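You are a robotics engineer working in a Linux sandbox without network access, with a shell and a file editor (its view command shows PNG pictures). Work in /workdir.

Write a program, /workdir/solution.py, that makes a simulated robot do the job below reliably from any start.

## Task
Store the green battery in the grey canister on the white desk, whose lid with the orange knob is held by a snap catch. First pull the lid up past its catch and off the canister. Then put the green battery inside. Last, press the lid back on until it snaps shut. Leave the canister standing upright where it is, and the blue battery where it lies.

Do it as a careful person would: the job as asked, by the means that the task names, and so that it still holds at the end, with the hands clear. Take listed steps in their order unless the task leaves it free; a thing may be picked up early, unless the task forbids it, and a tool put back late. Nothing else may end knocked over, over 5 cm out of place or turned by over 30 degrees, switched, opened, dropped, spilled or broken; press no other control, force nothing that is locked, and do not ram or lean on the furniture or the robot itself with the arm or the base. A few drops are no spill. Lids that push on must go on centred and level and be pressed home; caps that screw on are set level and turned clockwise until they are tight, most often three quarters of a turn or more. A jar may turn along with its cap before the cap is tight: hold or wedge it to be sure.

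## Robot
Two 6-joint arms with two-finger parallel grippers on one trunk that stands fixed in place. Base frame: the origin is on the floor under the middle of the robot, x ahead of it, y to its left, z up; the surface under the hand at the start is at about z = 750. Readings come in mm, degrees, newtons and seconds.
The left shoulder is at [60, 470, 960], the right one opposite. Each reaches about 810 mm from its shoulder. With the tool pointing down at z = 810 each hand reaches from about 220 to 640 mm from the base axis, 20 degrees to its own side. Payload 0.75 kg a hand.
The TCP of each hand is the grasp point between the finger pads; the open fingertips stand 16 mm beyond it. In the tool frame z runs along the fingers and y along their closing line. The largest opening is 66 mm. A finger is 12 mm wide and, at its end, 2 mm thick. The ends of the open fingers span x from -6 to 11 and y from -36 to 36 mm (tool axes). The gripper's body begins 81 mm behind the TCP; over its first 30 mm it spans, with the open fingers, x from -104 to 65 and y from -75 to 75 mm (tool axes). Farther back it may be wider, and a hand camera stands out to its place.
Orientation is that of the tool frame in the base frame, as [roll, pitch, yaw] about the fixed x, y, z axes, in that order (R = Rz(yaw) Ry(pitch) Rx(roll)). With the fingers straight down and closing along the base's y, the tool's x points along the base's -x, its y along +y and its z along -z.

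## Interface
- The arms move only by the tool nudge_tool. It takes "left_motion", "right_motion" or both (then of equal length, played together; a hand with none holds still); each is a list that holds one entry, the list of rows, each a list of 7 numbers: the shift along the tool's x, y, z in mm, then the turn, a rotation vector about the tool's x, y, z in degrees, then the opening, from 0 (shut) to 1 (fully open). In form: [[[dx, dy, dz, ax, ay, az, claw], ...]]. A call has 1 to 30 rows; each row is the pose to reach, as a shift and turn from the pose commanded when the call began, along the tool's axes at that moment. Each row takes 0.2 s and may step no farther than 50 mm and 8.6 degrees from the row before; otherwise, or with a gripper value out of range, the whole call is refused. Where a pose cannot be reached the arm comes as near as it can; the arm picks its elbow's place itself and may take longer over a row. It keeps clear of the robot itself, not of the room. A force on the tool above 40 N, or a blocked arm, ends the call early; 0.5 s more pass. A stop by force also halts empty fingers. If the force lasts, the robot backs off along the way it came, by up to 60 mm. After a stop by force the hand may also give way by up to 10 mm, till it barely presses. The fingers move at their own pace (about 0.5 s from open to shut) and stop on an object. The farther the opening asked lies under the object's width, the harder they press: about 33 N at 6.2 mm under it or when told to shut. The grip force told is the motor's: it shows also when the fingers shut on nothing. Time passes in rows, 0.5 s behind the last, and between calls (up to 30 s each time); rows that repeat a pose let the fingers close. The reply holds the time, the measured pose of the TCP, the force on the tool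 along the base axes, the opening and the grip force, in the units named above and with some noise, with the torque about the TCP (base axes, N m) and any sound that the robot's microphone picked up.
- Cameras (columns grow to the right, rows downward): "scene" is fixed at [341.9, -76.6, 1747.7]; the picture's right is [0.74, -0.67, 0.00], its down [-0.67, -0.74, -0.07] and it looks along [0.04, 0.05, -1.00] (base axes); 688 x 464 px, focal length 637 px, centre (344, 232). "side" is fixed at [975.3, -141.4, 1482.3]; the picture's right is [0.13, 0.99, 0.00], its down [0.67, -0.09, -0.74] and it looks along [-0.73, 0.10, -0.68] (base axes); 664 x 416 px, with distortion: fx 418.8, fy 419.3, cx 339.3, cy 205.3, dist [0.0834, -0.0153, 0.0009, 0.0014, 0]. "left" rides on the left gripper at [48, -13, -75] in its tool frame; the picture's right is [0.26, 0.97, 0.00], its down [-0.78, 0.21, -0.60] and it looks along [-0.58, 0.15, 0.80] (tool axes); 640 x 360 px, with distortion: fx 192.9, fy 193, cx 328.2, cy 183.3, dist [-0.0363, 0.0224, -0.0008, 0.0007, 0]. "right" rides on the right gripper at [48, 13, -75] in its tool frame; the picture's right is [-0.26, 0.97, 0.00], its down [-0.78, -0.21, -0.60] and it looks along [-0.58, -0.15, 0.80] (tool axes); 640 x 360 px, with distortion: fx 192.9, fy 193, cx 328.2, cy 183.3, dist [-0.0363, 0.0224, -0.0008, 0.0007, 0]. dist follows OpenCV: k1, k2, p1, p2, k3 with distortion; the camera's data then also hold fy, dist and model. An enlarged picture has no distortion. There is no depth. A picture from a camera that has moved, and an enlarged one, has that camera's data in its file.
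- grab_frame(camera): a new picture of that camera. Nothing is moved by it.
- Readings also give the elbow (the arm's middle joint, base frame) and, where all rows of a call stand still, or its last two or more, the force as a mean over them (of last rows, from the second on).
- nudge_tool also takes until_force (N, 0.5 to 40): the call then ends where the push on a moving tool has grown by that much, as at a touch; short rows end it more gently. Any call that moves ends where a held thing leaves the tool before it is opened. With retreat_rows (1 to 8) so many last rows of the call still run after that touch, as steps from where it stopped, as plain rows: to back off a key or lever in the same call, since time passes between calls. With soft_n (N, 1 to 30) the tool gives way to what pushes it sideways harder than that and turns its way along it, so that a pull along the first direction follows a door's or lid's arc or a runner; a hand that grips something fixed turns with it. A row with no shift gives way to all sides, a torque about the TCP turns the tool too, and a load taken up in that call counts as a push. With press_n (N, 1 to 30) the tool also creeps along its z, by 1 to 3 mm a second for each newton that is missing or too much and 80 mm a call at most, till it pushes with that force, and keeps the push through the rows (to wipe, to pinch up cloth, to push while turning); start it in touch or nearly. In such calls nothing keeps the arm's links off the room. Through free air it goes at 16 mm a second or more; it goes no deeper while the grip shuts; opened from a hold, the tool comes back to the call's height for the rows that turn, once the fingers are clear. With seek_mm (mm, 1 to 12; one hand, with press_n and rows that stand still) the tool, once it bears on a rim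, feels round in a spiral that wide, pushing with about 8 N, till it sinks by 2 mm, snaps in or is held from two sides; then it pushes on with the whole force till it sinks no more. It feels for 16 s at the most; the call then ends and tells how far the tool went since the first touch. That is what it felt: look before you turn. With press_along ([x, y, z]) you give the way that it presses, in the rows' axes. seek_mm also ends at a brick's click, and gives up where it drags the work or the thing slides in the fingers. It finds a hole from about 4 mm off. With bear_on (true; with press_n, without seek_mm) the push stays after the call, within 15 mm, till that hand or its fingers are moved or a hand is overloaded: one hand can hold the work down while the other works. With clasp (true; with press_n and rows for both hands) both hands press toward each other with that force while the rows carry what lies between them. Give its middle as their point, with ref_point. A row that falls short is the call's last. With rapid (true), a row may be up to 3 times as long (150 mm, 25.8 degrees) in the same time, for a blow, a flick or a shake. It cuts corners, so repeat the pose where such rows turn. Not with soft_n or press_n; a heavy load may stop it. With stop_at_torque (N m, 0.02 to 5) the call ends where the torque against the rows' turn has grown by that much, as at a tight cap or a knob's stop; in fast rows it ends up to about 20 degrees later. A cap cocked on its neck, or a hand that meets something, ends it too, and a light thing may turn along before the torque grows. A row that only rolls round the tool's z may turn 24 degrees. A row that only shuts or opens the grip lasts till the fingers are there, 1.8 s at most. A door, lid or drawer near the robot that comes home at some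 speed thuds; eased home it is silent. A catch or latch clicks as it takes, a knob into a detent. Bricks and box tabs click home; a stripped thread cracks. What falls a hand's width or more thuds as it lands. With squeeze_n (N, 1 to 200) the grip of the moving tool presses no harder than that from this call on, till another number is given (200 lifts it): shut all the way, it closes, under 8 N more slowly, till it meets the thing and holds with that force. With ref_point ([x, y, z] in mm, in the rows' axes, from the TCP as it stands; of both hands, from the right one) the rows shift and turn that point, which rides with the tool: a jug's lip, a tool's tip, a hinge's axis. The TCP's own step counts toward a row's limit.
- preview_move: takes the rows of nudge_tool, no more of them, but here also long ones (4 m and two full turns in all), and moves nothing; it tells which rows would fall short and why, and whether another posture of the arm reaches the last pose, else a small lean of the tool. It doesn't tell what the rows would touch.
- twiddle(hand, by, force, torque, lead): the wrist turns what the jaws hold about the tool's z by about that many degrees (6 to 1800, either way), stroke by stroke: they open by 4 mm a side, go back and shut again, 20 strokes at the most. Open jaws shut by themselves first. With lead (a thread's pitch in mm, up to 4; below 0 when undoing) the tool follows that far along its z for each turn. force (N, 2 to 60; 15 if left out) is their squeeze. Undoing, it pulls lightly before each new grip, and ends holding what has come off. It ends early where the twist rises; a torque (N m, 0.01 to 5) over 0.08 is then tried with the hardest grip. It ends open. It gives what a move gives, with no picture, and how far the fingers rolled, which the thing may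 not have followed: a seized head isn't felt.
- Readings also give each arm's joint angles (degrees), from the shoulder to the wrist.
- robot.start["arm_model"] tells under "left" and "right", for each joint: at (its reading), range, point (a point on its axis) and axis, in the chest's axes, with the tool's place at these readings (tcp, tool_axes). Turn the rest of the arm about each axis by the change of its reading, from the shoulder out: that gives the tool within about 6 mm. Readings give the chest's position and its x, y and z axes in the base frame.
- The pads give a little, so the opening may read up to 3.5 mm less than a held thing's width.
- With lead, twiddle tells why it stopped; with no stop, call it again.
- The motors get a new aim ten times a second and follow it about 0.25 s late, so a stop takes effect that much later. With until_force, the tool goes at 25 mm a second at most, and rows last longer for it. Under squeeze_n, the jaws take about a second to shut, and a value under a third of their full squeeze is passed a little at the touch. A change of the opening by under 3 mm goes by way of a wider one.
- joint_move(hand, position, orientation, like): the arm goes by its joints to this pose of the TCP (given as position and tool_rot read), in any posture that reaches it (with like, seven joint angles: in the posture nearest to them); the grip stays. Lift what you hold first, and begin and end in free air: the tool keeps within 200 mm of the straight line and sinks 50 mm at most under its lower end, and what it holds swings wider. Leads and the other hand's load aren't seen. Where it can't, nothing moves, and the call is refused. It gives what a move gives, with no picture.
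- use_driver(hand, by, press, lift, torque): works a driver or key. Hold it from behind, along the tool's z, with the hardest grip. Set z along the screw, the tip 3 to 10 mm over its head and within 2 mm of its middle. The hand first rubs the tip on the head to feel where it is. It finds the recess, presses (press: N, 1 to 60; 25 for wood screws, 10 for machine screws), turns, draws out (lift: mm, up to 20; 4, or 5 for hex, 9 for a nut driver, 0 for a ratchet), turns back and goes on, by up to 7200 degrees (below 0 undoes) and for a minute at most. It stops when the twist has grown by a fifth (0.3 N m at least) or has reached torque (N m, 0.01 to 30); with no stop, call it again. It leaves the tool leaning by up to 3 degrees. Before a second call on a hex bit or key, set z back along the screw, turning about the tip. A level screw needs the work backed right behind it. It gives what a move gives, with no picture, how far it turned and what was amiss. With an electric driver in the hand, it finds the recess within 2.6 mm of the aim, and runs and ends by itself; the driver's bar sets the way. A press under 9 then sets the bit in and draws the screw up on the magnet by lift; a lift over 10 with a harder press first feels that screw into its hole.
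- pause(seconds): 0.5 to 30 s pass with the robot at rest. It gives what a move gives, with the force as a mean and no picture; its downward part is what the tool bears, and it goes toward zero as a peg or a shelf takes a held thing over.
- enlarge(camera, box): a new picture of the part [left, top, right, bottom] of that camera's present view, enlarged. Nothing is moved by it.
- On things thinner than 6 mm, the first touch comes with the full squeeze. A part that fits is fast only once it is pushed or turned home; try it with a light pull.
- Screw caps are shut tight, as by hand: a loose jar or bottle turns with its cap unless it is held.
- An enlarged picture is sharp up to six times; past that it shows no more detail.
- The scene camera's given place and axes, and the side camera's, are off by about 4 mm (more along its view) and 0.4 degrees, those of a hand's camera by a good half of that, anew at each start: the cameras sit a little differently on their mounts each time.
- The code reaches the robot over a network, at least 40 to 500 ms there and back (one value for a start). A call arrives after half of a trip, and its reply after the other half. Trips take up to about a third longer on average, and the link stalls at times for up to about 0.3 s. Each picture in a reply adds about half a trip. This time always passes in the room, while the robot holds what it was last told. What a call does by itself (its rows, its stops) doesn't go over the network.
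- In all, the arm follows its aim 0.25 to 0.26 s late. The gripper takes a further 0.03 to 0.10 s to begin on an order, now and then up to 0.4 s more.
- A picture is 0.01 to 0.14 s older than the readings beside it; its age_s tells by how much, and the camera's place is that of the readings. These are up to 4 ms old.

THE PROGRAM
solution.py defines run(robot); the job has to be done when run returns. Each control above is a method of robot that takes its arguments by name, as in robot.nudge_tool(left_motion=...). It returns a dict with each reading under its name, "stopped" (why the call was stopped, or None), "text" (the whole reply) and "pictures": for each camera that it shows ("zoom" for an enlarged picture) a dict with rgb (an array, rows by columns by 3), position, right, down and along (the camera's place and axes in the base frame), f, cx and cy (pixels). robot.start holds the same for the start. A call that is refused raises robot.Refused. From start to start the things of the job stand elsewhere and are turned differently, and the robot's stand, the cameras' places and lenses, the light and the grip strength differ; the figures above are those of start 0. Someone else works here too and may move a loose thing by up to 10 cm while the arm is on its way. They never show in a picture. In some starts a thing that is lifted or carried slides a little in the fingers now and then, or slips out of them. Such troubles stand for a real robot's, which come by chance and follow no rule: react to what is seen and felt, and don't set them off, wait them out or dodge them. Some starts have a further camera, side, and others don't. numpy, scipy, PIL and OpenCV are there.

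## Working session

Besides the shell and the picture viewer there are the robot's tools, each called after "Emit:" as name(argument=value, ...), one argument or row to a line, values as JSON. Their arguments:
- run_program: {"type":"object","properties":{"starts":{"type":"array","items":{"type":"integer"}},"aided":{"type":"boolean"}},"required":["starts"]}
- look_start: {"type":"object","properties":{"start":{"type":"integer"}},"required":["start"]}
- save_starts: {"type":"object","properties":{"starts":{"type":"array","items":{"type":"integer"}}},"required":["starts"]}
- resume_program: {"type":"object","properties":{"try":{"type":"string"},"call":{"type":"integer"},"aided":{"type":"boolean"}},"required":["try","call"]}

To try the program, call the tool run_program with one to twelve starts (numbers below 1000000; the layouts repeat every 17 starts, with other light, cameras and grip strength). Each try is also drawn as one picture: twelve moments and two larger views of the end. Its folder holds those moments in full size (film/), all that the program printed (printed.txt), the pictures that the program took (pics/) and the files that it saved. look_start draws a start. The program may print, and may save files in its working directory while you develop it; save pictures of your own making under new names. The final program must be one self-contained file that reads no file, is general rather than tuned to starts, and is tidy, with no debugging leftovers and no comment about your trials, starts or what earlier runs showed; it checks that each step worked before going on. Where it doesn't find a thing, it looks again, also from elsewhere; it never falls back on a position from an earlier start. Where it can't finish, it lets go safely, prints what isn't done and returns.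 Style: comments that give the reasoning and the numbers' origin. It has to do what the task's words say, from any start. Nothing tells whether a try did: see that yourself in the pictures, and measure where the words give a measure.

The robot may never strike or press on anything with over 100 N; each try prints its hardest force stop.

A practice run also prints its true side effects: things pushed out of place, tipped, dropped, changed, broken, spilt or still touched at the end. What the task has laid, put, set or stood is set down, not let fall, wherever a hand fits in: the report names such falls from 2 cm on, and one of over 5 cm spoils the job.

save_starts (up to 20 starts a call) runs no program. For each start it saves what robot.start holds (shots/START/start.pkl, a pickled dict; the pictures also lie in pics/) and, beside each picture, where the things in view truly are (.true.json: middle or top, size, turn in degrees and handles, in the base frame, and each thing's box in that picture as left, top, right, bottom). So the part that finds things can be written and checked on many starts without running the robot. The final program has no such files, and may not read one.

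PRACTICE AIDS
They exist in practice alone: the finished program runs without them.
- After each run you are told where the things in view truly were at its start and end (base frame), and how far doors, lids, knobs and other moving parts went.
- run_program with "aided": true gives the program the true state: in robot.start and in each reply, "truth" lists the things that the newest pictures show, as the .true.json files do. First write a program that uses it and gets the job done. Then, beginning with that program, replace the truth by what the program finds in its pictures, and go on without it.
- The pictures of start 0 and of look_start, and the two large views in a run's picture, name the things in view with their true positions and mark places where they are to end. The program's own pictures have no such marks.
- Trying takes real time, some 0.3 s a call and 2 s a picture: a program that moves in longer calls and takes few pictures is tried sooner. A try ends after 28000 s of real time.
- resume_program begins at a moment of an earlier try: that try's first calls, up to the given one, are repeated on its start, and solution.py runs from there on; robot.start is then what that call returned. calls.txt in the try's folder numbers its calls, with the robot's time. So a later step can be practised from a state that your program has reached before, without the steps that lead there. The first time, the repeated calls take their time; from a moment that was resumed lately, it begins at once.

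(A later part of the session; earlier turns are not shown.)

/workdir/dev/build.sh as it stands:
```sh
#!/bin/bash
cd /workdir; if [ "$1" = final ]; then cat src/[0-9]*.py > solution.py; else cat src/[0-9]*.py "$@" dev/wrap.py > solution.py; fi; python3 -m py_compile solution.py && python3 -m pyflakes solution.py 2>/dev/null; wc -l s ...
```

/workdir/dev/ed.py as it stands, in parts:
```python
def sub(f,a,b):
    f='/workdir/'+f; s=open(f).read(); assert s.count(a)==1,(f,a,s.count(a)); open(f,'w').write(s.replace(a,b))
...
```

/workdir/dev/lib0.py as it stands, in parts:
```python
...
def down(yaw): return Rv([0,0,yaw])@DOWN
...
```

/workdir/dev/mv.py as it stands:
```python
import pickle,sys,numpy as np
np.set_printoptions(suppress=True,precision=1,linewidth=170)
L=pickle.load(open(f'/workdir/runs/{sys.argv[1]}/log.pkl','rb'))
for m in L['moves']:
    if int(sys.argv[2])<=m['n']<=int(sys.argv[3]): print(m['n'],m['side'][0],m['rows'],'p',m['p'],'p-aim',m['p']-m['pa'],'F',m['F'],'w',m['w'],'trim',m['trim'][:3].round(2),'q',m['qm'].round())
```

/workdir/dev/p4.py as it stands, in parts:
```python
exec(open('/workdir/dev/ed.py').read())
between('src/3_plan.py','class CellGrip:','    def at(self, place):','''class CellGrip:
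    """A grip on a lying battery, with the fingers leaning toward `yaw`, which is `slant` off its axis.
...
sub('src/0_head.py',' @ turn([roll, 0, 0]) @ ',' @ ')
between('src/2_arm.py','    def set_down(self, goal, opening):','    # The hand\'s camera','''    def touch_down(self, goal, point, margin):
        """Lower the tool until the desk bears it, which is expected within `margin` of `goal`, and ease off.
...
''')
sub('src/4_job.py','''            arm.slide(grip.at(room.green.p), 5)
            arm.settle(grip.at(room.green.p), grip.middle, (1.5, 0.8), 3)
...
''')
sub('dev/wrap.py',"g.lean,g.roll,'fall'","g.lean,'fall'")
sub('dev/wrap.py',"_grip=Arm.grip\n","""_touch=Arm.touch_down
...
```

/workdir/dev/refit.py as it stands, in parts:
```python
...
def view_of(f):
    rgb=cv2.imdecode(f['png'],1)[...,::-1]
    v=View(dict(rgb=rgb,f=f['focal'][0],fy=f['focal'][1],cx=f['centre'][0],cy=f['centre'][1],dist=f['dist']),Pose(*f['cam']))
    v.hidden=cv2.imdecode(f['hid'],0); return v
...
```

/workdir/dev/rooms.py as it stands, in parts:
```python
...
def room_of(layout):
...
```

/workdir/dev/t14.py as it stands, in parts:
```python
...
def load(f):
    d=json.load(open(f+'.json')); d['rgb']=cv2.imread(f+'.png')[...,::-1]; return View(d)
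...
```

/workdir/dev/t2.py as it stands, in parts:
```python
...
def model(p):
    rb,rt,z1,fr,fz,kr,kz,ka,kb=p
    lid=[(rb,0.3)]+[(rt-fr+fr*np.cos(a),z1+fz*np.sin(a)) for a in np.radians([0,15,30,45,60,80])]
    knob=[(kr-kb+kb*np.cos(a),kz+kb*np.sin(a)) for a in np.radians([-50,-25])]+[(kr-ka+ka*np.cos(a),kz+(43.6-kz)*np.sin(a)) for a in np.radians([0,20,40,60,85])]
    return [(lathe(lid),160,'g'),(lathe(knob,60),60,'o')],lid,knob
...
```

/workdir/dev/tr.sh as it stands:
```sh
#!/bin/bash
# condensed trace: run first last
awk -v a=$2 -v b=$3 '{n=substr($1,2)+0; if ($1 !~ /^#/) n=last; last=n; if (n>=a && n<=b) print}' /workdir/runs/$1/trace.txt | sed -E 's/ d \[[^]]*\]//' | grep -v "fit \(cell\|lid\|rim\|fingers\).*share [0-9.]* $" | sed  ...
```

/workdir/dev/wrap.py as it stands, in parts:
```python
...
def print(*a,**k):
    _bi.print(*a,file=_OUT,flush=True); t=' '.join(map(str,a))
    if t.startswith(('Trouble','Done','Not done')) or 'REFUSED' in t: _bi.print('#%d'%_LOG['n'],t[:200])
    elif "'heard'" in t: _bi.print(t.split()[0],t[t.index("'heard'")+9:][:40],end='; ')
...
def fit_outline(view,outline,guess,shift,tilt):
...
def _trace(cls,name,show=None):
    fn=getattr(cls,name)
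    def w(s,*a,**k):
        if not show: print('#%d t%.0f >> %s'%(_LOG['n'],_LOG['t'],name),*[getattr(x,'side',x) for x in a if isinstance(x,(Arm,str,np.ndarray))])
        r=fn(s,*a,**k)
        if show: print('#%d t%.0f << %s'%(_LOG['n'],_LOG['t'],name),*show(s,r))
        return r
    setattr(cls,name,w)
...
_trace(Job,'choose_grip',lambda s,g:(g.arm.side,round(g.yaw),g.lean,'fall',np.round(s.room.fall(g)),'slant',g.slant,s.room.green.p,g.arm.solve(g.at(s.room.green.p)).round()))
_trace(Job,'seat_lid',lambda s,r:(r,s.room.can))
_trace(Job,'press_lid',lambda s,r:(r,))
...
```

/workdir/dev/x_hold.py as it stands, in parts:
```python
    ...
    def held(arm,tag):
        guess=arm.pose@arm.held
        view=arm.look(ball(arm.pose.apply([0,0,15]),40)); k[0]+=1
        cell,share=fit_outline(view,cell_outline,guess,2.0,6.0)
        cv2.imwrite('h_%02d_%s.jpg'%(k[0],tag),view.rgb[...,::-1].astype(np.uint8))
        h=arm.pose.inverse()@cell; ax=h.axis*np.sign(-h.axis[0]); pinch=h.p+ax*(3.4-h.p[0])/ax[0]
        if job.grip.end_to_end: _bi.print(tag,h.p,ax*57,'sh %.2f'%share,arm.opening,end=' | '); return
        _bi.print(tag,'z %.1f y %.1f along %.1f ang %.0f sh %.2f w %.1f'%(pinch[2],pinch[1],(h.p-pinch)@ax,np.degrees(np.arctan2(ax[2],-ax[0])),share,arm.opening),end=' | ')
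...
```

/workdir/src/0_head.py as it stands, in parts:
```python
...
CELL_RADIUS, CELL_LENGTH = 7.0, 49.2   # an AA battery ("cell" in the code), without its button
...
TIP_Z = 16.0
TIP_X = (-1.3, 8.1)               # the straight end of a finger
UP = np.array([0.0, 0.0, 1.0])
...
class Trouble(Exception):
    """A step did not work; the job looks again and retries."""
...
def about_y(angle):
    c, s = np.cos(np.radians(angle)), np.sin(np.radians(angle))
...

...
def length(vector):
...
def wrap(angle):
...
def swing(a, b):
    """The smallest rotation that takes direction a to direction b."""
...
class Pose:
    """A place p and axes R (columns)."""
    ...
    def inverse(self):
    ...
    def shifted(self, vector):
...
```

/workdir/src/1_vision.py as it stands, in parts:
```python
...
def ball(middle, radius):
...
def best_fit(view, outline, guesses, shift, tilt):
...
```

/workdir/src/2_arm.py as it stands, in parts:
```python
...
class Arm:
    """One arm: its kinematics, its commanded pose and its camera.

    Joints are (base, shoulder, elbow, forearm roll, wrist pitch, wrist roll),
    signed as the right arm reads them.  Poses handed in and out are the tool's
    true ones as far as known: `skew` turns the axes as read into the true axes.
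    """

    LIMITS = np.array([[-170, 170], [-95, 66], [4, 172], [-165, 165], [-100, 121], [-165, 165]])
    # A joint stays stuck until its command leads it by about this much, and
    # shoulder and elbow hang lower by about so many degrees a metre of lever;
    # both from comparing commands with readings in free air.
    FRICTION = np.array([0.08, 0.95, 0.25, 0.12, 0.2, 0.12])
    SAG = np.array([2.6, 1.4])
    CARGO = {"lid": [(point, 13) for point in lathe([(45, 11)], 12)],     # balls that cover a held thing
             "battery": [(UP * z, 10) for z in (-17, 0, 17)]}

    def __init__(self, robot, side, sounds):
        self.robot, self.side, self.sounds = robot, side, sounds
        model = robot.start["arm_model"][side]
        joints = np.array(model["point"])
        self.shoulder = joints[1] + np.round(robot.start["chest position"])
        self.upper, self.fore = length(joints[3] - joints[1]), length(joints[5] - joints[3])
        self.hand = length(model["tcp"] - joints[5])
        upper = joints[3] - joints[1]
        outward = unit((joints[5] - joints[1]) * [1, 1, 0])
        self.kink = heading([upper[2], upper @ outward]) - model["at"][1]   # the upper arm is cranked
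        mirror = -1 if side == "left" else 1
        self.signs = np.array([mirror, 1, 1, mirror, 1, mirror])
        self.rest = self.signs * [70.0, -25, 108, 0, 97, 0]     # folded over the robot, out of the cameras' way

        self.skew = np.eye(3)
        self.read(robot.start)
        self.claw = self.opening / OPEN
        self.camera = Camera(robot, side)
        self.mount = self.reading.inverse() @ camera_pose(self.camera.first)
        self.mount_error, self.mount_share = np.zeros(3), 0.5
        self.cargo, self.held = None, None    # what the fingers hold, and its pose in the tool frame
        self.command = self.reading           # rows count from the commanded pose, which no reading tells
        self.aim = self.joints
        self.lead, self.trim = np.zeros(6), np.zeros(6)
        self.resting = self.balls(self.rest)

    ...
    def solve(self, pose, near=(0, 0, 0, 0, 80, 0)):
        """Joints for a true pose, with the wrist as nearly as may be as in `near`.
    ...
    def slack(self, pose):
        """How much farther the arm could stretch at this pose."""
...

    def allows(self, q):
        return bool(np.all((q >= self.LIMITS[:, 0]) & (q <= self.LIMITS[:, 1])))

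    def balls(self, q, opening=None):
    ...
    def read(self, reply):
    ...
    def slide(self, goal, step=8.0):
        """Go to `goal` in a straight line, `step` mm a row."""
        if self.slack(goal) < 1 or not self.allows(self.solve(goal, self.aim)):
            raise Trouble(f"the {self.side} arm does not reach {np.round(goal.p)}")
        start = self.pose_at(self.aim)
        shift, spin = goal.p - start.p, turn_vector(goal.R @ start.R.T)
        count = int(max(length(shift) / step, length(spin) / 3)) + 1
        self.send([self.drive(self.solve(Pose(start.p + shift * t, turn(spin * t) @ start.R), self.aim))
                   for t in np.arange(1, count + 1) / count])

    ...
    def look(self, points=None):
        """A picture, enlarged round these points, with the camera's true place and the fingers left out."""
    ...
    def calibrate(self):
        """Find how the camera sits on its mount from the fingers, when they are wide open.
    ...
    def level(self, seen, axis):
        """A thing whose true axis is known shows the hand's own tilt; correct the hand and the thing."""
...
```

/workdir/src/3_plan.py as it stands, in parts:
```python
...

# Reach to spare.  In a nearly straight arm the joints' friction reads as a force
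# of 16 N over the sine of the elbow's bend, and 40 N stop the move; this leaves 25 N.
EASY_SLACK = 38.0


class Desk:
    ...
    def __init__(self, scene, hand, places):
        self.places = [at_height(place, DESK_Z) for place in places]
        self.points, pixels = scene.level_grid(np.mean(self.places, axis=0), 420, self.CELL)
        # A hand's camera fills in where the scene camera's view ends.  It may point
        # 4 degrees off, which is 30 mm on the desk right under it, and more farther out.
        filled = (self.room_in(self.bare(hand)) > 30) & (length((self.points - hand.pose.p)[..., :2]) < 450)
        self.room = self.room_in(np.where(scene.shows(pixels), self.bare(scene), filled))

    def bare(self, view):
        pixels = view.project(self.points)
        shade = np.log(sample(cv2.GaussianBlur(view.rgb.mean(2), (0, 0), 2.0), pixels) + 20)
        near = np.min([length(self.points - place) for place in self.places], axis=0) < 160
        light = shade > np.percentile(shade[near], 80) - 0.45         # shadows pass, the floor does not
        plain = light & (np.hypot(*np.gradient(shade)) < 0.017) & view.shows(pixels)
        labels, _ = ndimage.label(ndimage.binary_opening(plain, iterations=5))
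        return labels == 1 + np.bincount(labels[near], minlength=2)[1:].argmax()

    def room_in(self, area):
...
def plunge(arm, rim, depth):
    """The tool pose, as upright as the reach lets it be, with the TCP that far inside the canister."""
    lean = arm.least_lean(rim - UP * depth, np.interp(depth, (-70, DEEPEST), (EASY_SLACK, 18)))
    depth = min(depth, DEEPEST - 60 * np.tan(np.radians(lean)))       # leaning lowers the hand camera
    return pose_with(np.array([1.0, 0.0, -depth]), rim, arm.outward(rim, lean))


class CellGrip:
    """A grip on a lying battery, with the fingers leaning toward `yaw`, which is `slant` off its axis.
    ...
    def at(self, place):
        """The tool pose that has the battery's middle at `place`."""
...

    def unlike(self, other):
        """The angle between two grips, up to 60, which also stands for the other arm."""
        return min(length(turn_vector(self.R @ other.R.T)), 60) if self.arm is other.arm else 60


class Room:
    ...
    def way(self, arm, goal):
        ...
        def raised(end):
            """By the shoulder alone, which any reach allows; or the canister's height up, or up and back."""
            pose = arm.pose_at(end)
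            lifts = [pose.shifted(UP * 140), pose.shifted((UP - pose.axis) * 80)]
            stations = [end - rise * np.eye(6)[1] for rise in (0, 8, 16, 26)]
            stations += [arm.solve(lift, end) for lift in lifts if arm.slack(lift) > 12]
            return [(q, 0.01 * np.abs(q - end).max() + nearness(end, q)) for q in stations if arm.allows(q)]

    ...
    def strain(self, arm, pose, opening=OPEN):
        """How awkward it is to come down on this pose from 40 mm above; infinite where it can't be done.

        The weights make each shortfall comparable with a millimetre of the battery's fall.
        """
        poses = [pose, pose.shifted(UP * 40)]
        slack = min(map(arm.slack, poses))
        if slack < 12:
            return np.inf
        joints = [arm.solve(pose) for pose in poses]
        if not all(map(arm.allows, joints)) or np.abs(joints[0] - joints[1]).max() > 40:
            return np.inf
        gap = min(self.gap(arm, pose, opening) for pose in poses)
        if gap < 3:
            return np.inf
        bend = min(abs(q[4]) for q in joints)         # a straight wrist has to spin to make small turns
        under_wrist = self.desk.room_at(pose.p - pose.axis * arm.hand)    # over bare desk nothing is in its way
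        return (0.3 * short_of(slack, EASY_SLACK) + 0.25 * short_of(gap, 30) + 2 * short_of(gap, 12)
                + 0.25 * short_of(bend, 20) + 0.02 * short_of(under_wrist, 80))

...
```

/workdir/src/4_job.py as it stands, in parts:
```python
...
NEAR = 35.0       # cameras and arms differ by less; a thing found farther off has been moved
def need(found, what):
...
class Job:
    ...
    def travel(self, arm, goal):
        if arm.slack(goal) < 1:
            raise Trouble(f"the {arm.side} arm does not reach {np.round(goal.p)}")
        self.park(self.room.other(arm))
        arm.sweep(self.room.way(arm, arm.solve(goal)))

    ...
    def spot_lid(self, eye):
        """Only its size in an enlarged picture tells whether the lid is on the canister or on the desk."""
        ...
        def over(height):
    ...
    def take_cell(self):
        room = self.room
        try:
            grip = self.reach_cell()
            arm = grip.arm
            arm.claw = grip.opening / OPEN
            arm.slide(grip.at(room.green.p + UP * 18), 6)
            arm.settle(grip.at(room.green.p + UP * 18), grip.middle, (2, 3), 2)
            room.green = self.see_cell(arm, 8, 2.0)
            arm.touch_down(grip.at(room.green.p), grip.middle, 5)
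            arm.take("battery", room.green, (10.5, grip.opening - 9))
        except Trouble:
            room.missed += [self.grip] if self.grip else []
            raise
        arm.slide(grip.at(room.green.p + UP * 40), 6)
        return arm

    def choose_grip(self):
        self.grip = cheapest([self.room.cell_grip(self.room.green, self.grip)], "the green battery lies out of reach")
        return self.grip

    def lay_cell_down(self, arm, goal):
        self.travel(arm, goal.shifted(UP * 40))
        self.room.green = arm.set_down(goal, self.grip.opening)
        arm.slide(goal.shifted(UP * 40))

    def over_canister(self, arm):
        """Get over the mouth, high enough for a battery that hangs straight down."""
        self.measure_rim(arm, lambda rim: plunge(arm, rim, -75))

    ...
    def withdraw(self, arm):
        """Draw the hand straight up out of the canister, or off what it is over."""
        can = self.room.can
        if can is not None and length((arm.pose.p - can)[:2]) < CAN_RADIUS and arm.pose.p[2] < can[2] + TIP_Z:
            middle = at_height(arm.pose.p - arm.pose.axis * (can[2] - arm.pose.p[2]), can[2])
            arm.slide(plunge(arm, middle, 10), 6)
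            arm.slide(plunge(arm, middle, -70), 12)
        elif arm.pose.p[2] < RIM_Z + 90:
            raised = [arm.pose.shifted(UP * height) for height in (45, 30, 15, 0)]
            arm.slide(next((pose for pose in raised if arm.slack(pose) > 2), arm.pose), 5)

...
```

```bash
cd /workdir && python3 -c "
import pickle,glob
s=pickle.load(open(glob.glob('runs/01[56]_start17/parked.pkl')[0],'rb')); print(s['arm_model']['right']['range'])"; f() { dev/tr.sh $@ | grep -v "settle\|level" | sed -E 's/F \[[^]]*\]//; s/can \[[^|]*\|//' | cut -c1-150; }; f 024_start0 86 108; echo; f 024_start1 88 124; echo; f 024_start1 350 373; echo; python3 dev/mv.py 024_start1 11 17; python3 dev/mv.py 024_start6 116 121
```

```text
[[-175.0, 175.0], [-104.0, 70.0], [0.0, 0.0], [2.0, 178.0], [-175.0, 175.0], [-105.0, 126.0], [-175.0, 175.0]]
#88 t126 << choose_grip right 27 24 fall 43.0 slant 20 [585.7 -67.5 757. ] [36. 64. 42.  5. 55.  8.]
#92 t138 << choose_grip right 24 24 fall 43.0 slant 20 [593.1 -69.3 760.7] [37. 60. 51. -1. 44. 14.]
#103 touch [ 1.4 -0.   0.9]  lag,Fz [(-0.6, 2.7), (-1.6, 1.9), (0.5, 3.8), (3.0, 6.7), (5.4, 10.0)]
#104 grip right (0,) -> 12.9
#105 nudge_tool {'stopped': 'stopped in row 7 (right hand): the held thing left the tool; the commanded pose is now the measured one'}
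Trouble: the right arm's move ended early: the battery slipped out of the fingers.
#106 t155 >> free_hands
#107 t158 >> store_cell

#89 t129 << choose_grip right 88 48 fall 41.0 slant -10 [521.   39.2 754.6] [ 38.  66.  49.  53.  43. -83.]
Trouble: the right arm does not reach [520.  24. 760.].
#96 t138 >> free_hands
#97 t141 >> store_cell
#104 t150 << choose_grip left -82 40 fall 49.0 slant 0 [526.   25.9 757. ] [-34.  56.  66. -48.  40.  81.]
#109 t161 << choose_grip left -89 40 fall 58.0 slant 0 [512.3  30.2 746.6] [-35.  57.  62. -39.  45.  78.]
#117 touch [ 1.2 -0.6  0.3]  lag,Fz [(-2.3, 4.0), (0.8, 4.8), (0.6, 6.4), (3.0, 10.1), (5.2, 9.3)]
#118 grip left (0,) -> 12.9
#119 nudge_tool {'stopped': 'stopped in row 7 (left hand): the held thing left the tool; the commanded pose is now the measured one'}
Trouble: the left arm's move ended early: the battery slipped out of the fingers.
#120 t176 >> free_hands
#121 t178 >> store_cell

#351 t509   aa  [462, -111, 757] t64 y-69 
#354 t509 << choose_grip right 112 40 fall 39.0 slant 0 [ 468.3 -123.6  757. ] [  25.   50.   78.   47.   59. -115.]
#359 t520 << choose_grip right 110 40 fall 39.0 slant 0 [ 461.2 -109.1  751.8] [  27.   50.   79.   47.   55. -112.]
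#368 touch [-0.4  0.1  1. ]  lag,Fz [(-7.3, -9.8), (-0.4, 1.8), (4.1, 6.3), (5.1, 6.7), (6.1, 7.6)]
#369 grip right (0,) -> 12.9
#370 t535 >> lower_cell_in right
#371 nudge_tool {'stopped': 'stopped in row 10 (right hand): the held thing left the tool; the commanded pose is now the measured one'}
Trouble: the right arm's move ended early: the battery slipped out of the fingers.
#372 t538 >> free_hands
Not done: the green battery is not in the canister; the lid is not snapped back on.

11 r 20 p [347.3  -8.2 969. ] p-aim [ 1.7 -0.3  1.3] F [-14.3 -24.1  -7.5] w 66.1 trim [0. 0. 0.] q [58. 41. 44. -0. 94. -0.]
14 r 10 p [ 347.6   -8.2 1014.3] p-aim [ 0.3 -0.   0.3] F [-17.3 -27.2 -10.7] w 66.1 trim [0. 0. 0.] q [ 58.  45.  28.  -0. 106.  -0.]
16 r 32 p [ 347.    -9.8 1013.6] p-aim [-0.2 -0.2  2.1] F [-14.9 -21.6 -10.4] w 66.1 trim [0. 0. 0.] q [ 58.  44.  30.  -0. 105.  -1.]
120 l 17 p [553.1  72.  949.8] p-aim [ -0.1  -0.4 -11.6] F [ 29.  -24.4   5.4] w 65.7 trim [0. 0. 0.] q [-39.  53.  28.   1.  81.  -0.]
121 l 3 p [553.6  71.7 947.4] p-aim [ 0.5 -0.3 -2.4] F [ 5.3 -4.7  4.5] w 65.7 trim [0. 0. 0.] q [-39.  53.  28.   1.  80.  -0.]
```

```bash
cd /workdir && cat > dev/x_slip2.py <<'EOF'


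def run(robot):
    side=min(('left','right'),key=lambda s:robot.start[s+'_grip_width'])
    k=[0]
    def pics(r):
        z=robot.enlarge(camera=side,box=[250,100,410,190]); cv2.imwrite('p_%02d.png'%k[0],z['pictures']['zoom']['rgb'][...,::-1]); k[0]+=1
        b=[o for o in z['truth'] if o['name'][:2]=='aa' and o['yaw']!=-45]
        _bi.print(k[0]-1,r['time'],r[side+'_position'],r[side+'_grip_width'],r[side+'_finger_force'],b and (b[0]['centre'],b[0]['tilt']),(r.get('stopped') or '')[:40])
    pics(robot.start)
    pics(robot.pause(seconds=3))
    R=Rotation.from_euler('xyz',robot.start[side+'_tool_rot'],degrees=True).as_matrix()
    for n in range(10):
        r=robot.nudge_tool(**{side+'_motion':[[[*(R.T@UP*7).tolist(),0,0,0,0]]]}); pics(r)
        if r['stopped']: break
EOF
dev/build.sh dev/x_slip2.py
```

```text
1511 solution.py
```

Emit:
resume_program(
  try="024_start1",
  call=118,
  aided=true,
)

```text
start 1: the program ran to its end; ended at 188 s after 23 calls; force stops 1, the hardest at 40 N; side effects: battery is still touched; picture: runs/025_start1/film.png
truly, at the start (base frame, mm): canister middle [294.0, -88.0, 817.0], turned 63.0 degrees; aa battery middle [521.0, 36.0, 757.0], turned -81.0 degrees; lid middle [294.0, -88.0, 893.0], turned 63.0 degrees; aa battery middle [231.0, -192.0, 757.0], turned -45.0 degrees
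truly, at the end (base frame, mm): canister middle [293.0, -89.0, 817.0], turned 63.0 degrees; aa battery middle [518.0, 38.0, 804.0], turned -82.0 degrees; jewellery tree middle [869.0, 69.0, 873.0], turned -69.0 degrees; aa battery middle [231.0, -192.0, 757.0], turned -45.0 degrees; lid middle [374.0, -290.0, 772.0], turned 33.0 degrees
0 172.4 [511.4, 46.9, 759.0] 12.9 27.2 ([525.0, 35.0, 758.0], 3) 
1 176.3 [511.3, 47.2, 758.7] 12.9 27.7 ([525.0, 35.0, 758.0], 3) 
2 177.4 [510.6, 47.6, 758.4] 12.9 27.1 ([525.0, 35.0, 757.0], 4) 
3 178.5 [509.5, 49.2, 759.0] 12.9 26.6 ([523.0, 37.0, 758.0], 4) 
4 179.7 [509.6, 49.2, 764.7] 14.3 0.2 ([522.0, 37.0, 758.0], 6) 
5 180.8 [508.9, 49.4, 772.3] 12.9 27.1 ([521.0, 37.0, 765.0], 6) 
6 182.0 [509.2, 49.5, 779.5] 12.9 27.5 ([521.0, 37.0, 773.0], 6) 
7 183.3 [508.3, 49.8, 785.5] 12.9 27.0 ([520.0, 37.0, 779.0], 6) 
8 184.4 [508.2, 49.6, 793.1] 12.9 27.0 ([520.0, 37.0, 787.0], 6) 
9 185.5 [507.7, 50.1, 799.4] 12.9 27.2 ([519.0, 38.0, 793.0], 6) 
10 186.6 [506.9, 50.5, 804.6] 12.9 27.2 ([518.0, 38.0, 798.0], 6) 
11 187.8 [506.6, 50.7, 809.9] 12.9 26.6 ([518.0, 38.0, 804.0], 6)
```

Emit:
resume_program(
  try="024_start0",
  call=104,
  aided=true,
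)

```text
start 0: the program ran to its end; ended at 168 s after 23 calls; force stops 0; side effects: battery is still touched; picture: runs/026_start0/film.png
truly, at the start (base frame, mm): canister middle [433.0, -62.0, 817.0], turned -67.0 degrees; aa battery middle [592.0, -67.0, 757.0], turned -172.0 degrees; lid middle [433.0, -62.0, 893.0], turned -67.0 degrees; aa battery middle [259.0, -290.0, 757.0], turned -45.0 degrees
truly, at the end (base frame, mm): canister middle [432.0, -64.0, 817.0], turned -67.0 degrees; aa battery middle [592.0, -70.0, 800.0], turned -152.0 degrees; lid middle [427.0, -266.0, 772.0], turned -84.0 degrees; jewellery tree middle [798.0, 69.0, 873.0], turned -69.0 degrees; aa battery middle [259.0, -290.0, 757.0], turned -45.0 degrees; esc key middle [811.0, -455.0, 763.0], slid to -0.0 (shut 0.0, open 2.0)
truly, parts that move: esc key slides from 0 (shut) to 2 (open) mm: -0 at the start, -0 to -0 on the way, -0 at the end
0 151.5 [583.9, -77.2, 772.0] 12.9 33.3 ([596.0, -65.0, 757.0], 5) 
1 155.5 [583.7, -77.2, 772.0] 12.9 32.9 ([596.0, -65.0, 757.0], 5) 
2 156.8 [583.2, -77.6, 771.9] 12.9 32.2 ([595.0, -65.0, 757.0], 5) 
3 157.9 [581.7, -78.9, 772.5] 12.9 32.6 ([594.0, -67.0, 757.0], 5) 
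4 159.1 [579.3, -80.5, 773.6] 12.9 33.0 ([592.0, -69.0, 758.0], 5) 
5 160.4 [579.5, -80.6, 781.1] 14.4 0.0 ([592.0, -69.0, 760.0], 7) 
6 161.6 [578.9, -80.8, 787.5] 12.9 33.1 ([591.0, -70.0, 767.0], 7) 
7 162.8 [578.7, -81.0, 793.9] 12.9 32.7 ([592.0, -69.0, 774.0], 7) 
8 164.0 [578.3, -81.5, 799.2] 12.9 33.7 ([591.0, -70.0, 778.0], 7) 
9 165.2 [578.7, -81.1, 807.5] 12.9 32.9 ([592.0, -70.0, 786.0], 7) 
10 166.7 [578.8, -81.0, 815.5] 12.9 33.3 ([592.0, -70.0, 794.0], 7) 
11 167.8 [579.2, -80.9, 819.9] 12.9 33.0 ([592.0, -70.0, 799.0], 7)
```

```bash
cd /workdir && cat > dev/p5.py <<'EOF'
exec(open('/workdir/dev/ed.py').read())
sub('src/2_arm.py','''    LIMITS = np.array([[-170, 170], [-95, 66], [4, 172], [-165, 165], [-100, 121], [-165, 165]])
''','')
sub('src/2_arm.py','''        mirror = -1 if side''','''        self.limits = np.delete(model["range"], 2, axis=0).T      # the third of the seven joints is fixed
        mirror = -1 if side''')
sub('src/2_arm.py','''    def allows(self, q):
        return bool(np.all((q >= self.LIMITS[:, 0]) & (q <= self.LIMITS[:, 1])))
''','''    def allows(self, q, spare=5.0):
        """Plans keep `spare` degrees off the joints' ends, for corrections and for feeling down."""
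        return bool(np.all((q >= self.limits[0] + spare) & (q <= self.limits[1] - spare)))
''')
sub('src/2_arm.py','not self.allows(self.solve(goal, self.aim)):','not self.allows(self.solve(goal, self.aim), 1.5):')
sub('src/3_plan.py','''# Reach to spare.  In a nearly straight arm the joints' friction reads as a force
# of 16 N over the sine of the elbow's bend, and 40 N stop the move; this leaves 25 N.
EASY_SLACK = 38.0
''','''# Reach to spare.  In a nearly straight arm the joints' friction reads as a force of
# 16 N over the sine of the elbow's bend, and 40 N stop the move; these give 25 and 37 N.
EASY_SLACK, LEAST_SLACK = 38.0, 15.0
''')
sub('src/3_plan.py','if arm.slack(lift) > 12]','if arm.slack(lift) > EASY_SLACK]')
sub('src/3_plan.py','        if slack < 12:','        if slack < LEAST_SLACK:')
sub('src/3_plan.py','(EASY_SLACK, 18)','(EASY_SLACK, LEAST_SLACK + 3)')
sub('src/4_job.py','        if arm.slack(goal) < 1:','        if arm.slack(goal) < LEAST_SLACK:')
sub('src/4_job.py','if arm.slack(pose) > 2), arm.pose), 5)','if arm.slack(pose) > LEAST_SLACK), arm.pose), 5)')
sub('src/4_job.py','''        room = self.room
        for _ in range(3):
            expected = room.lid.p
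            self.travel(arm, over(50))
            arm.calibrate()
            room.lid = arm.level(need(self.spot_lid(arm), "the lid"), UP)
            if length(room.lid.p - expected) < NEAR:
                break
        else:
            raise Trouble("the lid does not stay in one place")
''','''        room, expected = self.room, self.room.lid.p
        self.travel(arm, over(50))
        arm.calibrate()
        room.lid = arm.level(need(self.spot_lid(arm), "the lid"), UP)
        if length(room.lid.p - expected) > NEAR:
            raise Trouble("the lid has been moved")
''')
sub('src/3_plan.py','''    def unlike(self, other):''','''    def depth_of(self, held):
        """How far a battery, at that pose in the tool, has its axis from the fingers' lowest corner."""
        offset = held.p - [TIP_X[1], 0, TIP_Z]
        return -(offset - held.axis * (offset @ held.axis)) @ about_y(self.lean)[:, 2]

    def unlike(self, other):''')
sub('src/4_job.py','''        arm.slide(grip.at(room.green.p + UP * 40), 6)
        return arm
''','''        arm.slide(grip.at(room.green.p + UP * 40), 6)
        self.check_held_cell(arm)
        return arm

    def check_held_cell(self, arm):
        """A battery that has slid out to the fingertips is not fit to be carried; its whole radius was gripped."""
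        grip = self.grip
        along = np.array([0.0, 1.0, 0.0]) if grip.end_to_end else about_y(grip.lean)[:, 0]
        straight = arm.pose @ Pose(grip.middle, swing(UP, along * np.sign(along @ arm.held.axis)))
        cell = best_fit(arm.look(ball(straight.p, 40)), cell_outline, [straight, straight.shifted(-UP * 5)], 2.0, 6.0)
        if cell:
            arm.held = arm.pose.inverse() @ cell
            if grip.depth_of(arm.held) < CELL_RADIUS / 2:
                raise Trouble("the battery has slid in the fingers")
''')
sub('dev/wrap.py',"_trace(Job,'seat_lid'","_trace(CellGrip,'depth_of',lambda s,r:(round(r,1),))\n_trace(Job,'seat_lid'")
EOF
python3 dev/p5.py; cat > dev/t16.py <<'EOF'
exec(open('dev/rooms.py').read())
import re,json
room=room_of(0)
def test(tag,view,pose,grip,axis):
    along = np.array([0.0, 1.0, 0.0]) if grip.end_to_end else about_y(grip.lean)[:, 0]
    straight = pose @ Pose(grip.middle, swing(UP, along * np.sign(along @ axis)))
    fs=[fit_outline(view,cell_outline,g,2.0,6.0) for g in (straight, straight.shifted(-UP * 5))]
    print(tag,grip.lean,grip.slant,*['%.1f/%.2f'%(grip.depth_of(pose.inverse()@c),s) for c,s in fs],end=' | ')
for d in sorted(glob.glob('runs/02[23]_*')):
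    L=pickle.load(open(d+'/log.pkl','rb')); txt=open(d+'/printed.txt').read()
    gs=re.findall(r'(\d+) (-?\d+) want',txt); print('\n',d,re.findall(r'lift z ([\d.]+)',txt)); k=-1; last=-99
    for f in L['fits']:
        if f['name'].startswith('cell') and f['shift']==2.0:
            m=[m for m in L['moves'] if m['n']<f['n']]
            if not (m[-2]['rows']==2 and m[-3]['w']>m[-2]['w']+5): continue
            k+=1; arm=room.arms[m[-1]['side']=='right']; v=view_of(f)
            pose=Pose(m[-1]['p'],v.pose.R@arm.mount.R.T)
            g=CellGrip(arm,0,int(gs[k][1]) if '023' in d else 0,int(gs[k][0]))
            test('',v,pose,g,pose.R.T@f['guess'][1][:,2])
EOF
python3 dev/t16.py
```

```text
 runs/022_start10 ['13.2', '13.2', '11.0']
 40 0 5.3/0.84 4.8/0.89 |  40 0 5.9/0.93 4.9/0.90 |  40 0 7.2/0.69 3.2/0.00 | 
 runs/022_start10494 ['11.9', '13.0', '14.4']
 36 0 6.6/1.00 6.0/1.00 |  36 0 5.5/1.00 4.7/1.00 |  36 0 4.5/1.00 4.2/1.00 | 
 runs/022_start13 ['14.0', '13.8']
 44 0 4.8/0.98 4.3/0.75 |  44 0 4.9/1.00 4.9/1.00 | 
 runs/022_start14 ['10.8', '12.3', '11.5']
 44 0 7.3/1.00 6.3/1.00 |  44 0 6.0/1.00 5.0/1.00 |  44 0 7.2/1.00 6.1/1.00 | 
 runs/022_start2 ['10.0', '9.5', '10.7']
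 40 0 8.2/0.78 2.0/0.00 |  40 0 8.1/0.86 2.0/0.00 |  40 0 7.9/0.78 2.9/0.00 | 
 runs/022_start7330 ['14.5', '11.2']
 44 0 7.0/1.00 4.0/0.75 |  44 0 6.9/0.97 5.1/0.91 | 
 runs/023_start0 ['14.7', '14.4']
 48 70 4.0/0.88 3.8/0.75 |  20 20 3.7/0.52 3.3/0.50 |  20 0 3.8/0.90 2.1/0.87 | 
 runs/023_start1 ['10.8', '17.8']
 44 -20 7.2/1.00 6.1/0.84 |  36 -10 3.0/0.66 1.4/0.68 | 
 runs/023_start10494 ['10.2', '10.9', '10.0']
 40 0 7.8/1.00 7.0/1.00 |  40 0 7.3/1.00 6.2/1.00 |  40 0 7.9/1.00 6.8/1.00 | 
 runs/023_start13 ['11.2', '10.9', '16.0']
 40 -10 6.6/1.00 6.6/1.00 |  40 0 6.9/1.00 6.9/0.97 |  40 0 2.9/1.00 2.9/1.00 | 
 runs/023_start4 []
 40 90 3.7/0.88 3.7/0.89 |  40 90 3.8/0.93 3.8/0.93 |  40 90 4.5/0.93 4.5/0.93 | 
 runs/023_start7330 ['11.2', '11.2', '11.0']
 40 0 6.9/0.93 5.3/0.91 |  40 0 6.5/0.93 4.9/0.88 |  40 0 6.5/0.90 5.6/0.79 | 
 runs/023_start9 ['10.7', '11.0', '10.4']
 40 10 7.0/1.00 6.2/1.00 |  40 0 6.7/1.00 6.2/0.97 |  40 0 7.3/1.00 6.2/1.00 | 
```

```bash
cd /workdir; ls; ls dev; wc -l src/*; cat dev/build.sh
```

```text
__pycache__
dev
pics
runs
shots
solution.py
src
src_old1
src_v1
start0
view
build.sh
e1.py
e2.py
e3.py
e4.py
e5.py
ed.py
grips.py
hist.py
lib0.py
mont.py
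mv.py
p1.py
p2.py
p3.py
p4.py
p5.py
plot.py
refit.py
rooms.py
t1.py
t10.py
t11.py
t12.py
t13.py
t14.py
t15.py
t16.py
t2.py
t3.py
t4.py
t5.py
t6.py
t7.py
t8.py
t9.py
tr.sh
vis0.py
wrap.py
x1.py
x_drop.py
x_hold.py
x_hook.py
x_mount.py
x_moved.py
x_park.py
x_slip.py
x_slip2.py
  124 src/0_head.py
  340 src/1_vision.py
  286 src/2_arm.py
  265 src/3_plan.py
  412 src/4_job.py
 1427 total
#!/bin/bash
cd /workdir; if [ "$1" = final ]; then cat src/[0-9]*.py > solution.py; else cat src/[0-9]*.py "$@" dev/wrap.py > solution.py; fi; python3 -m py_compile solution.py && python3 -m pyflakes solution.py 2>/dev/null; wc -l solution.py
```

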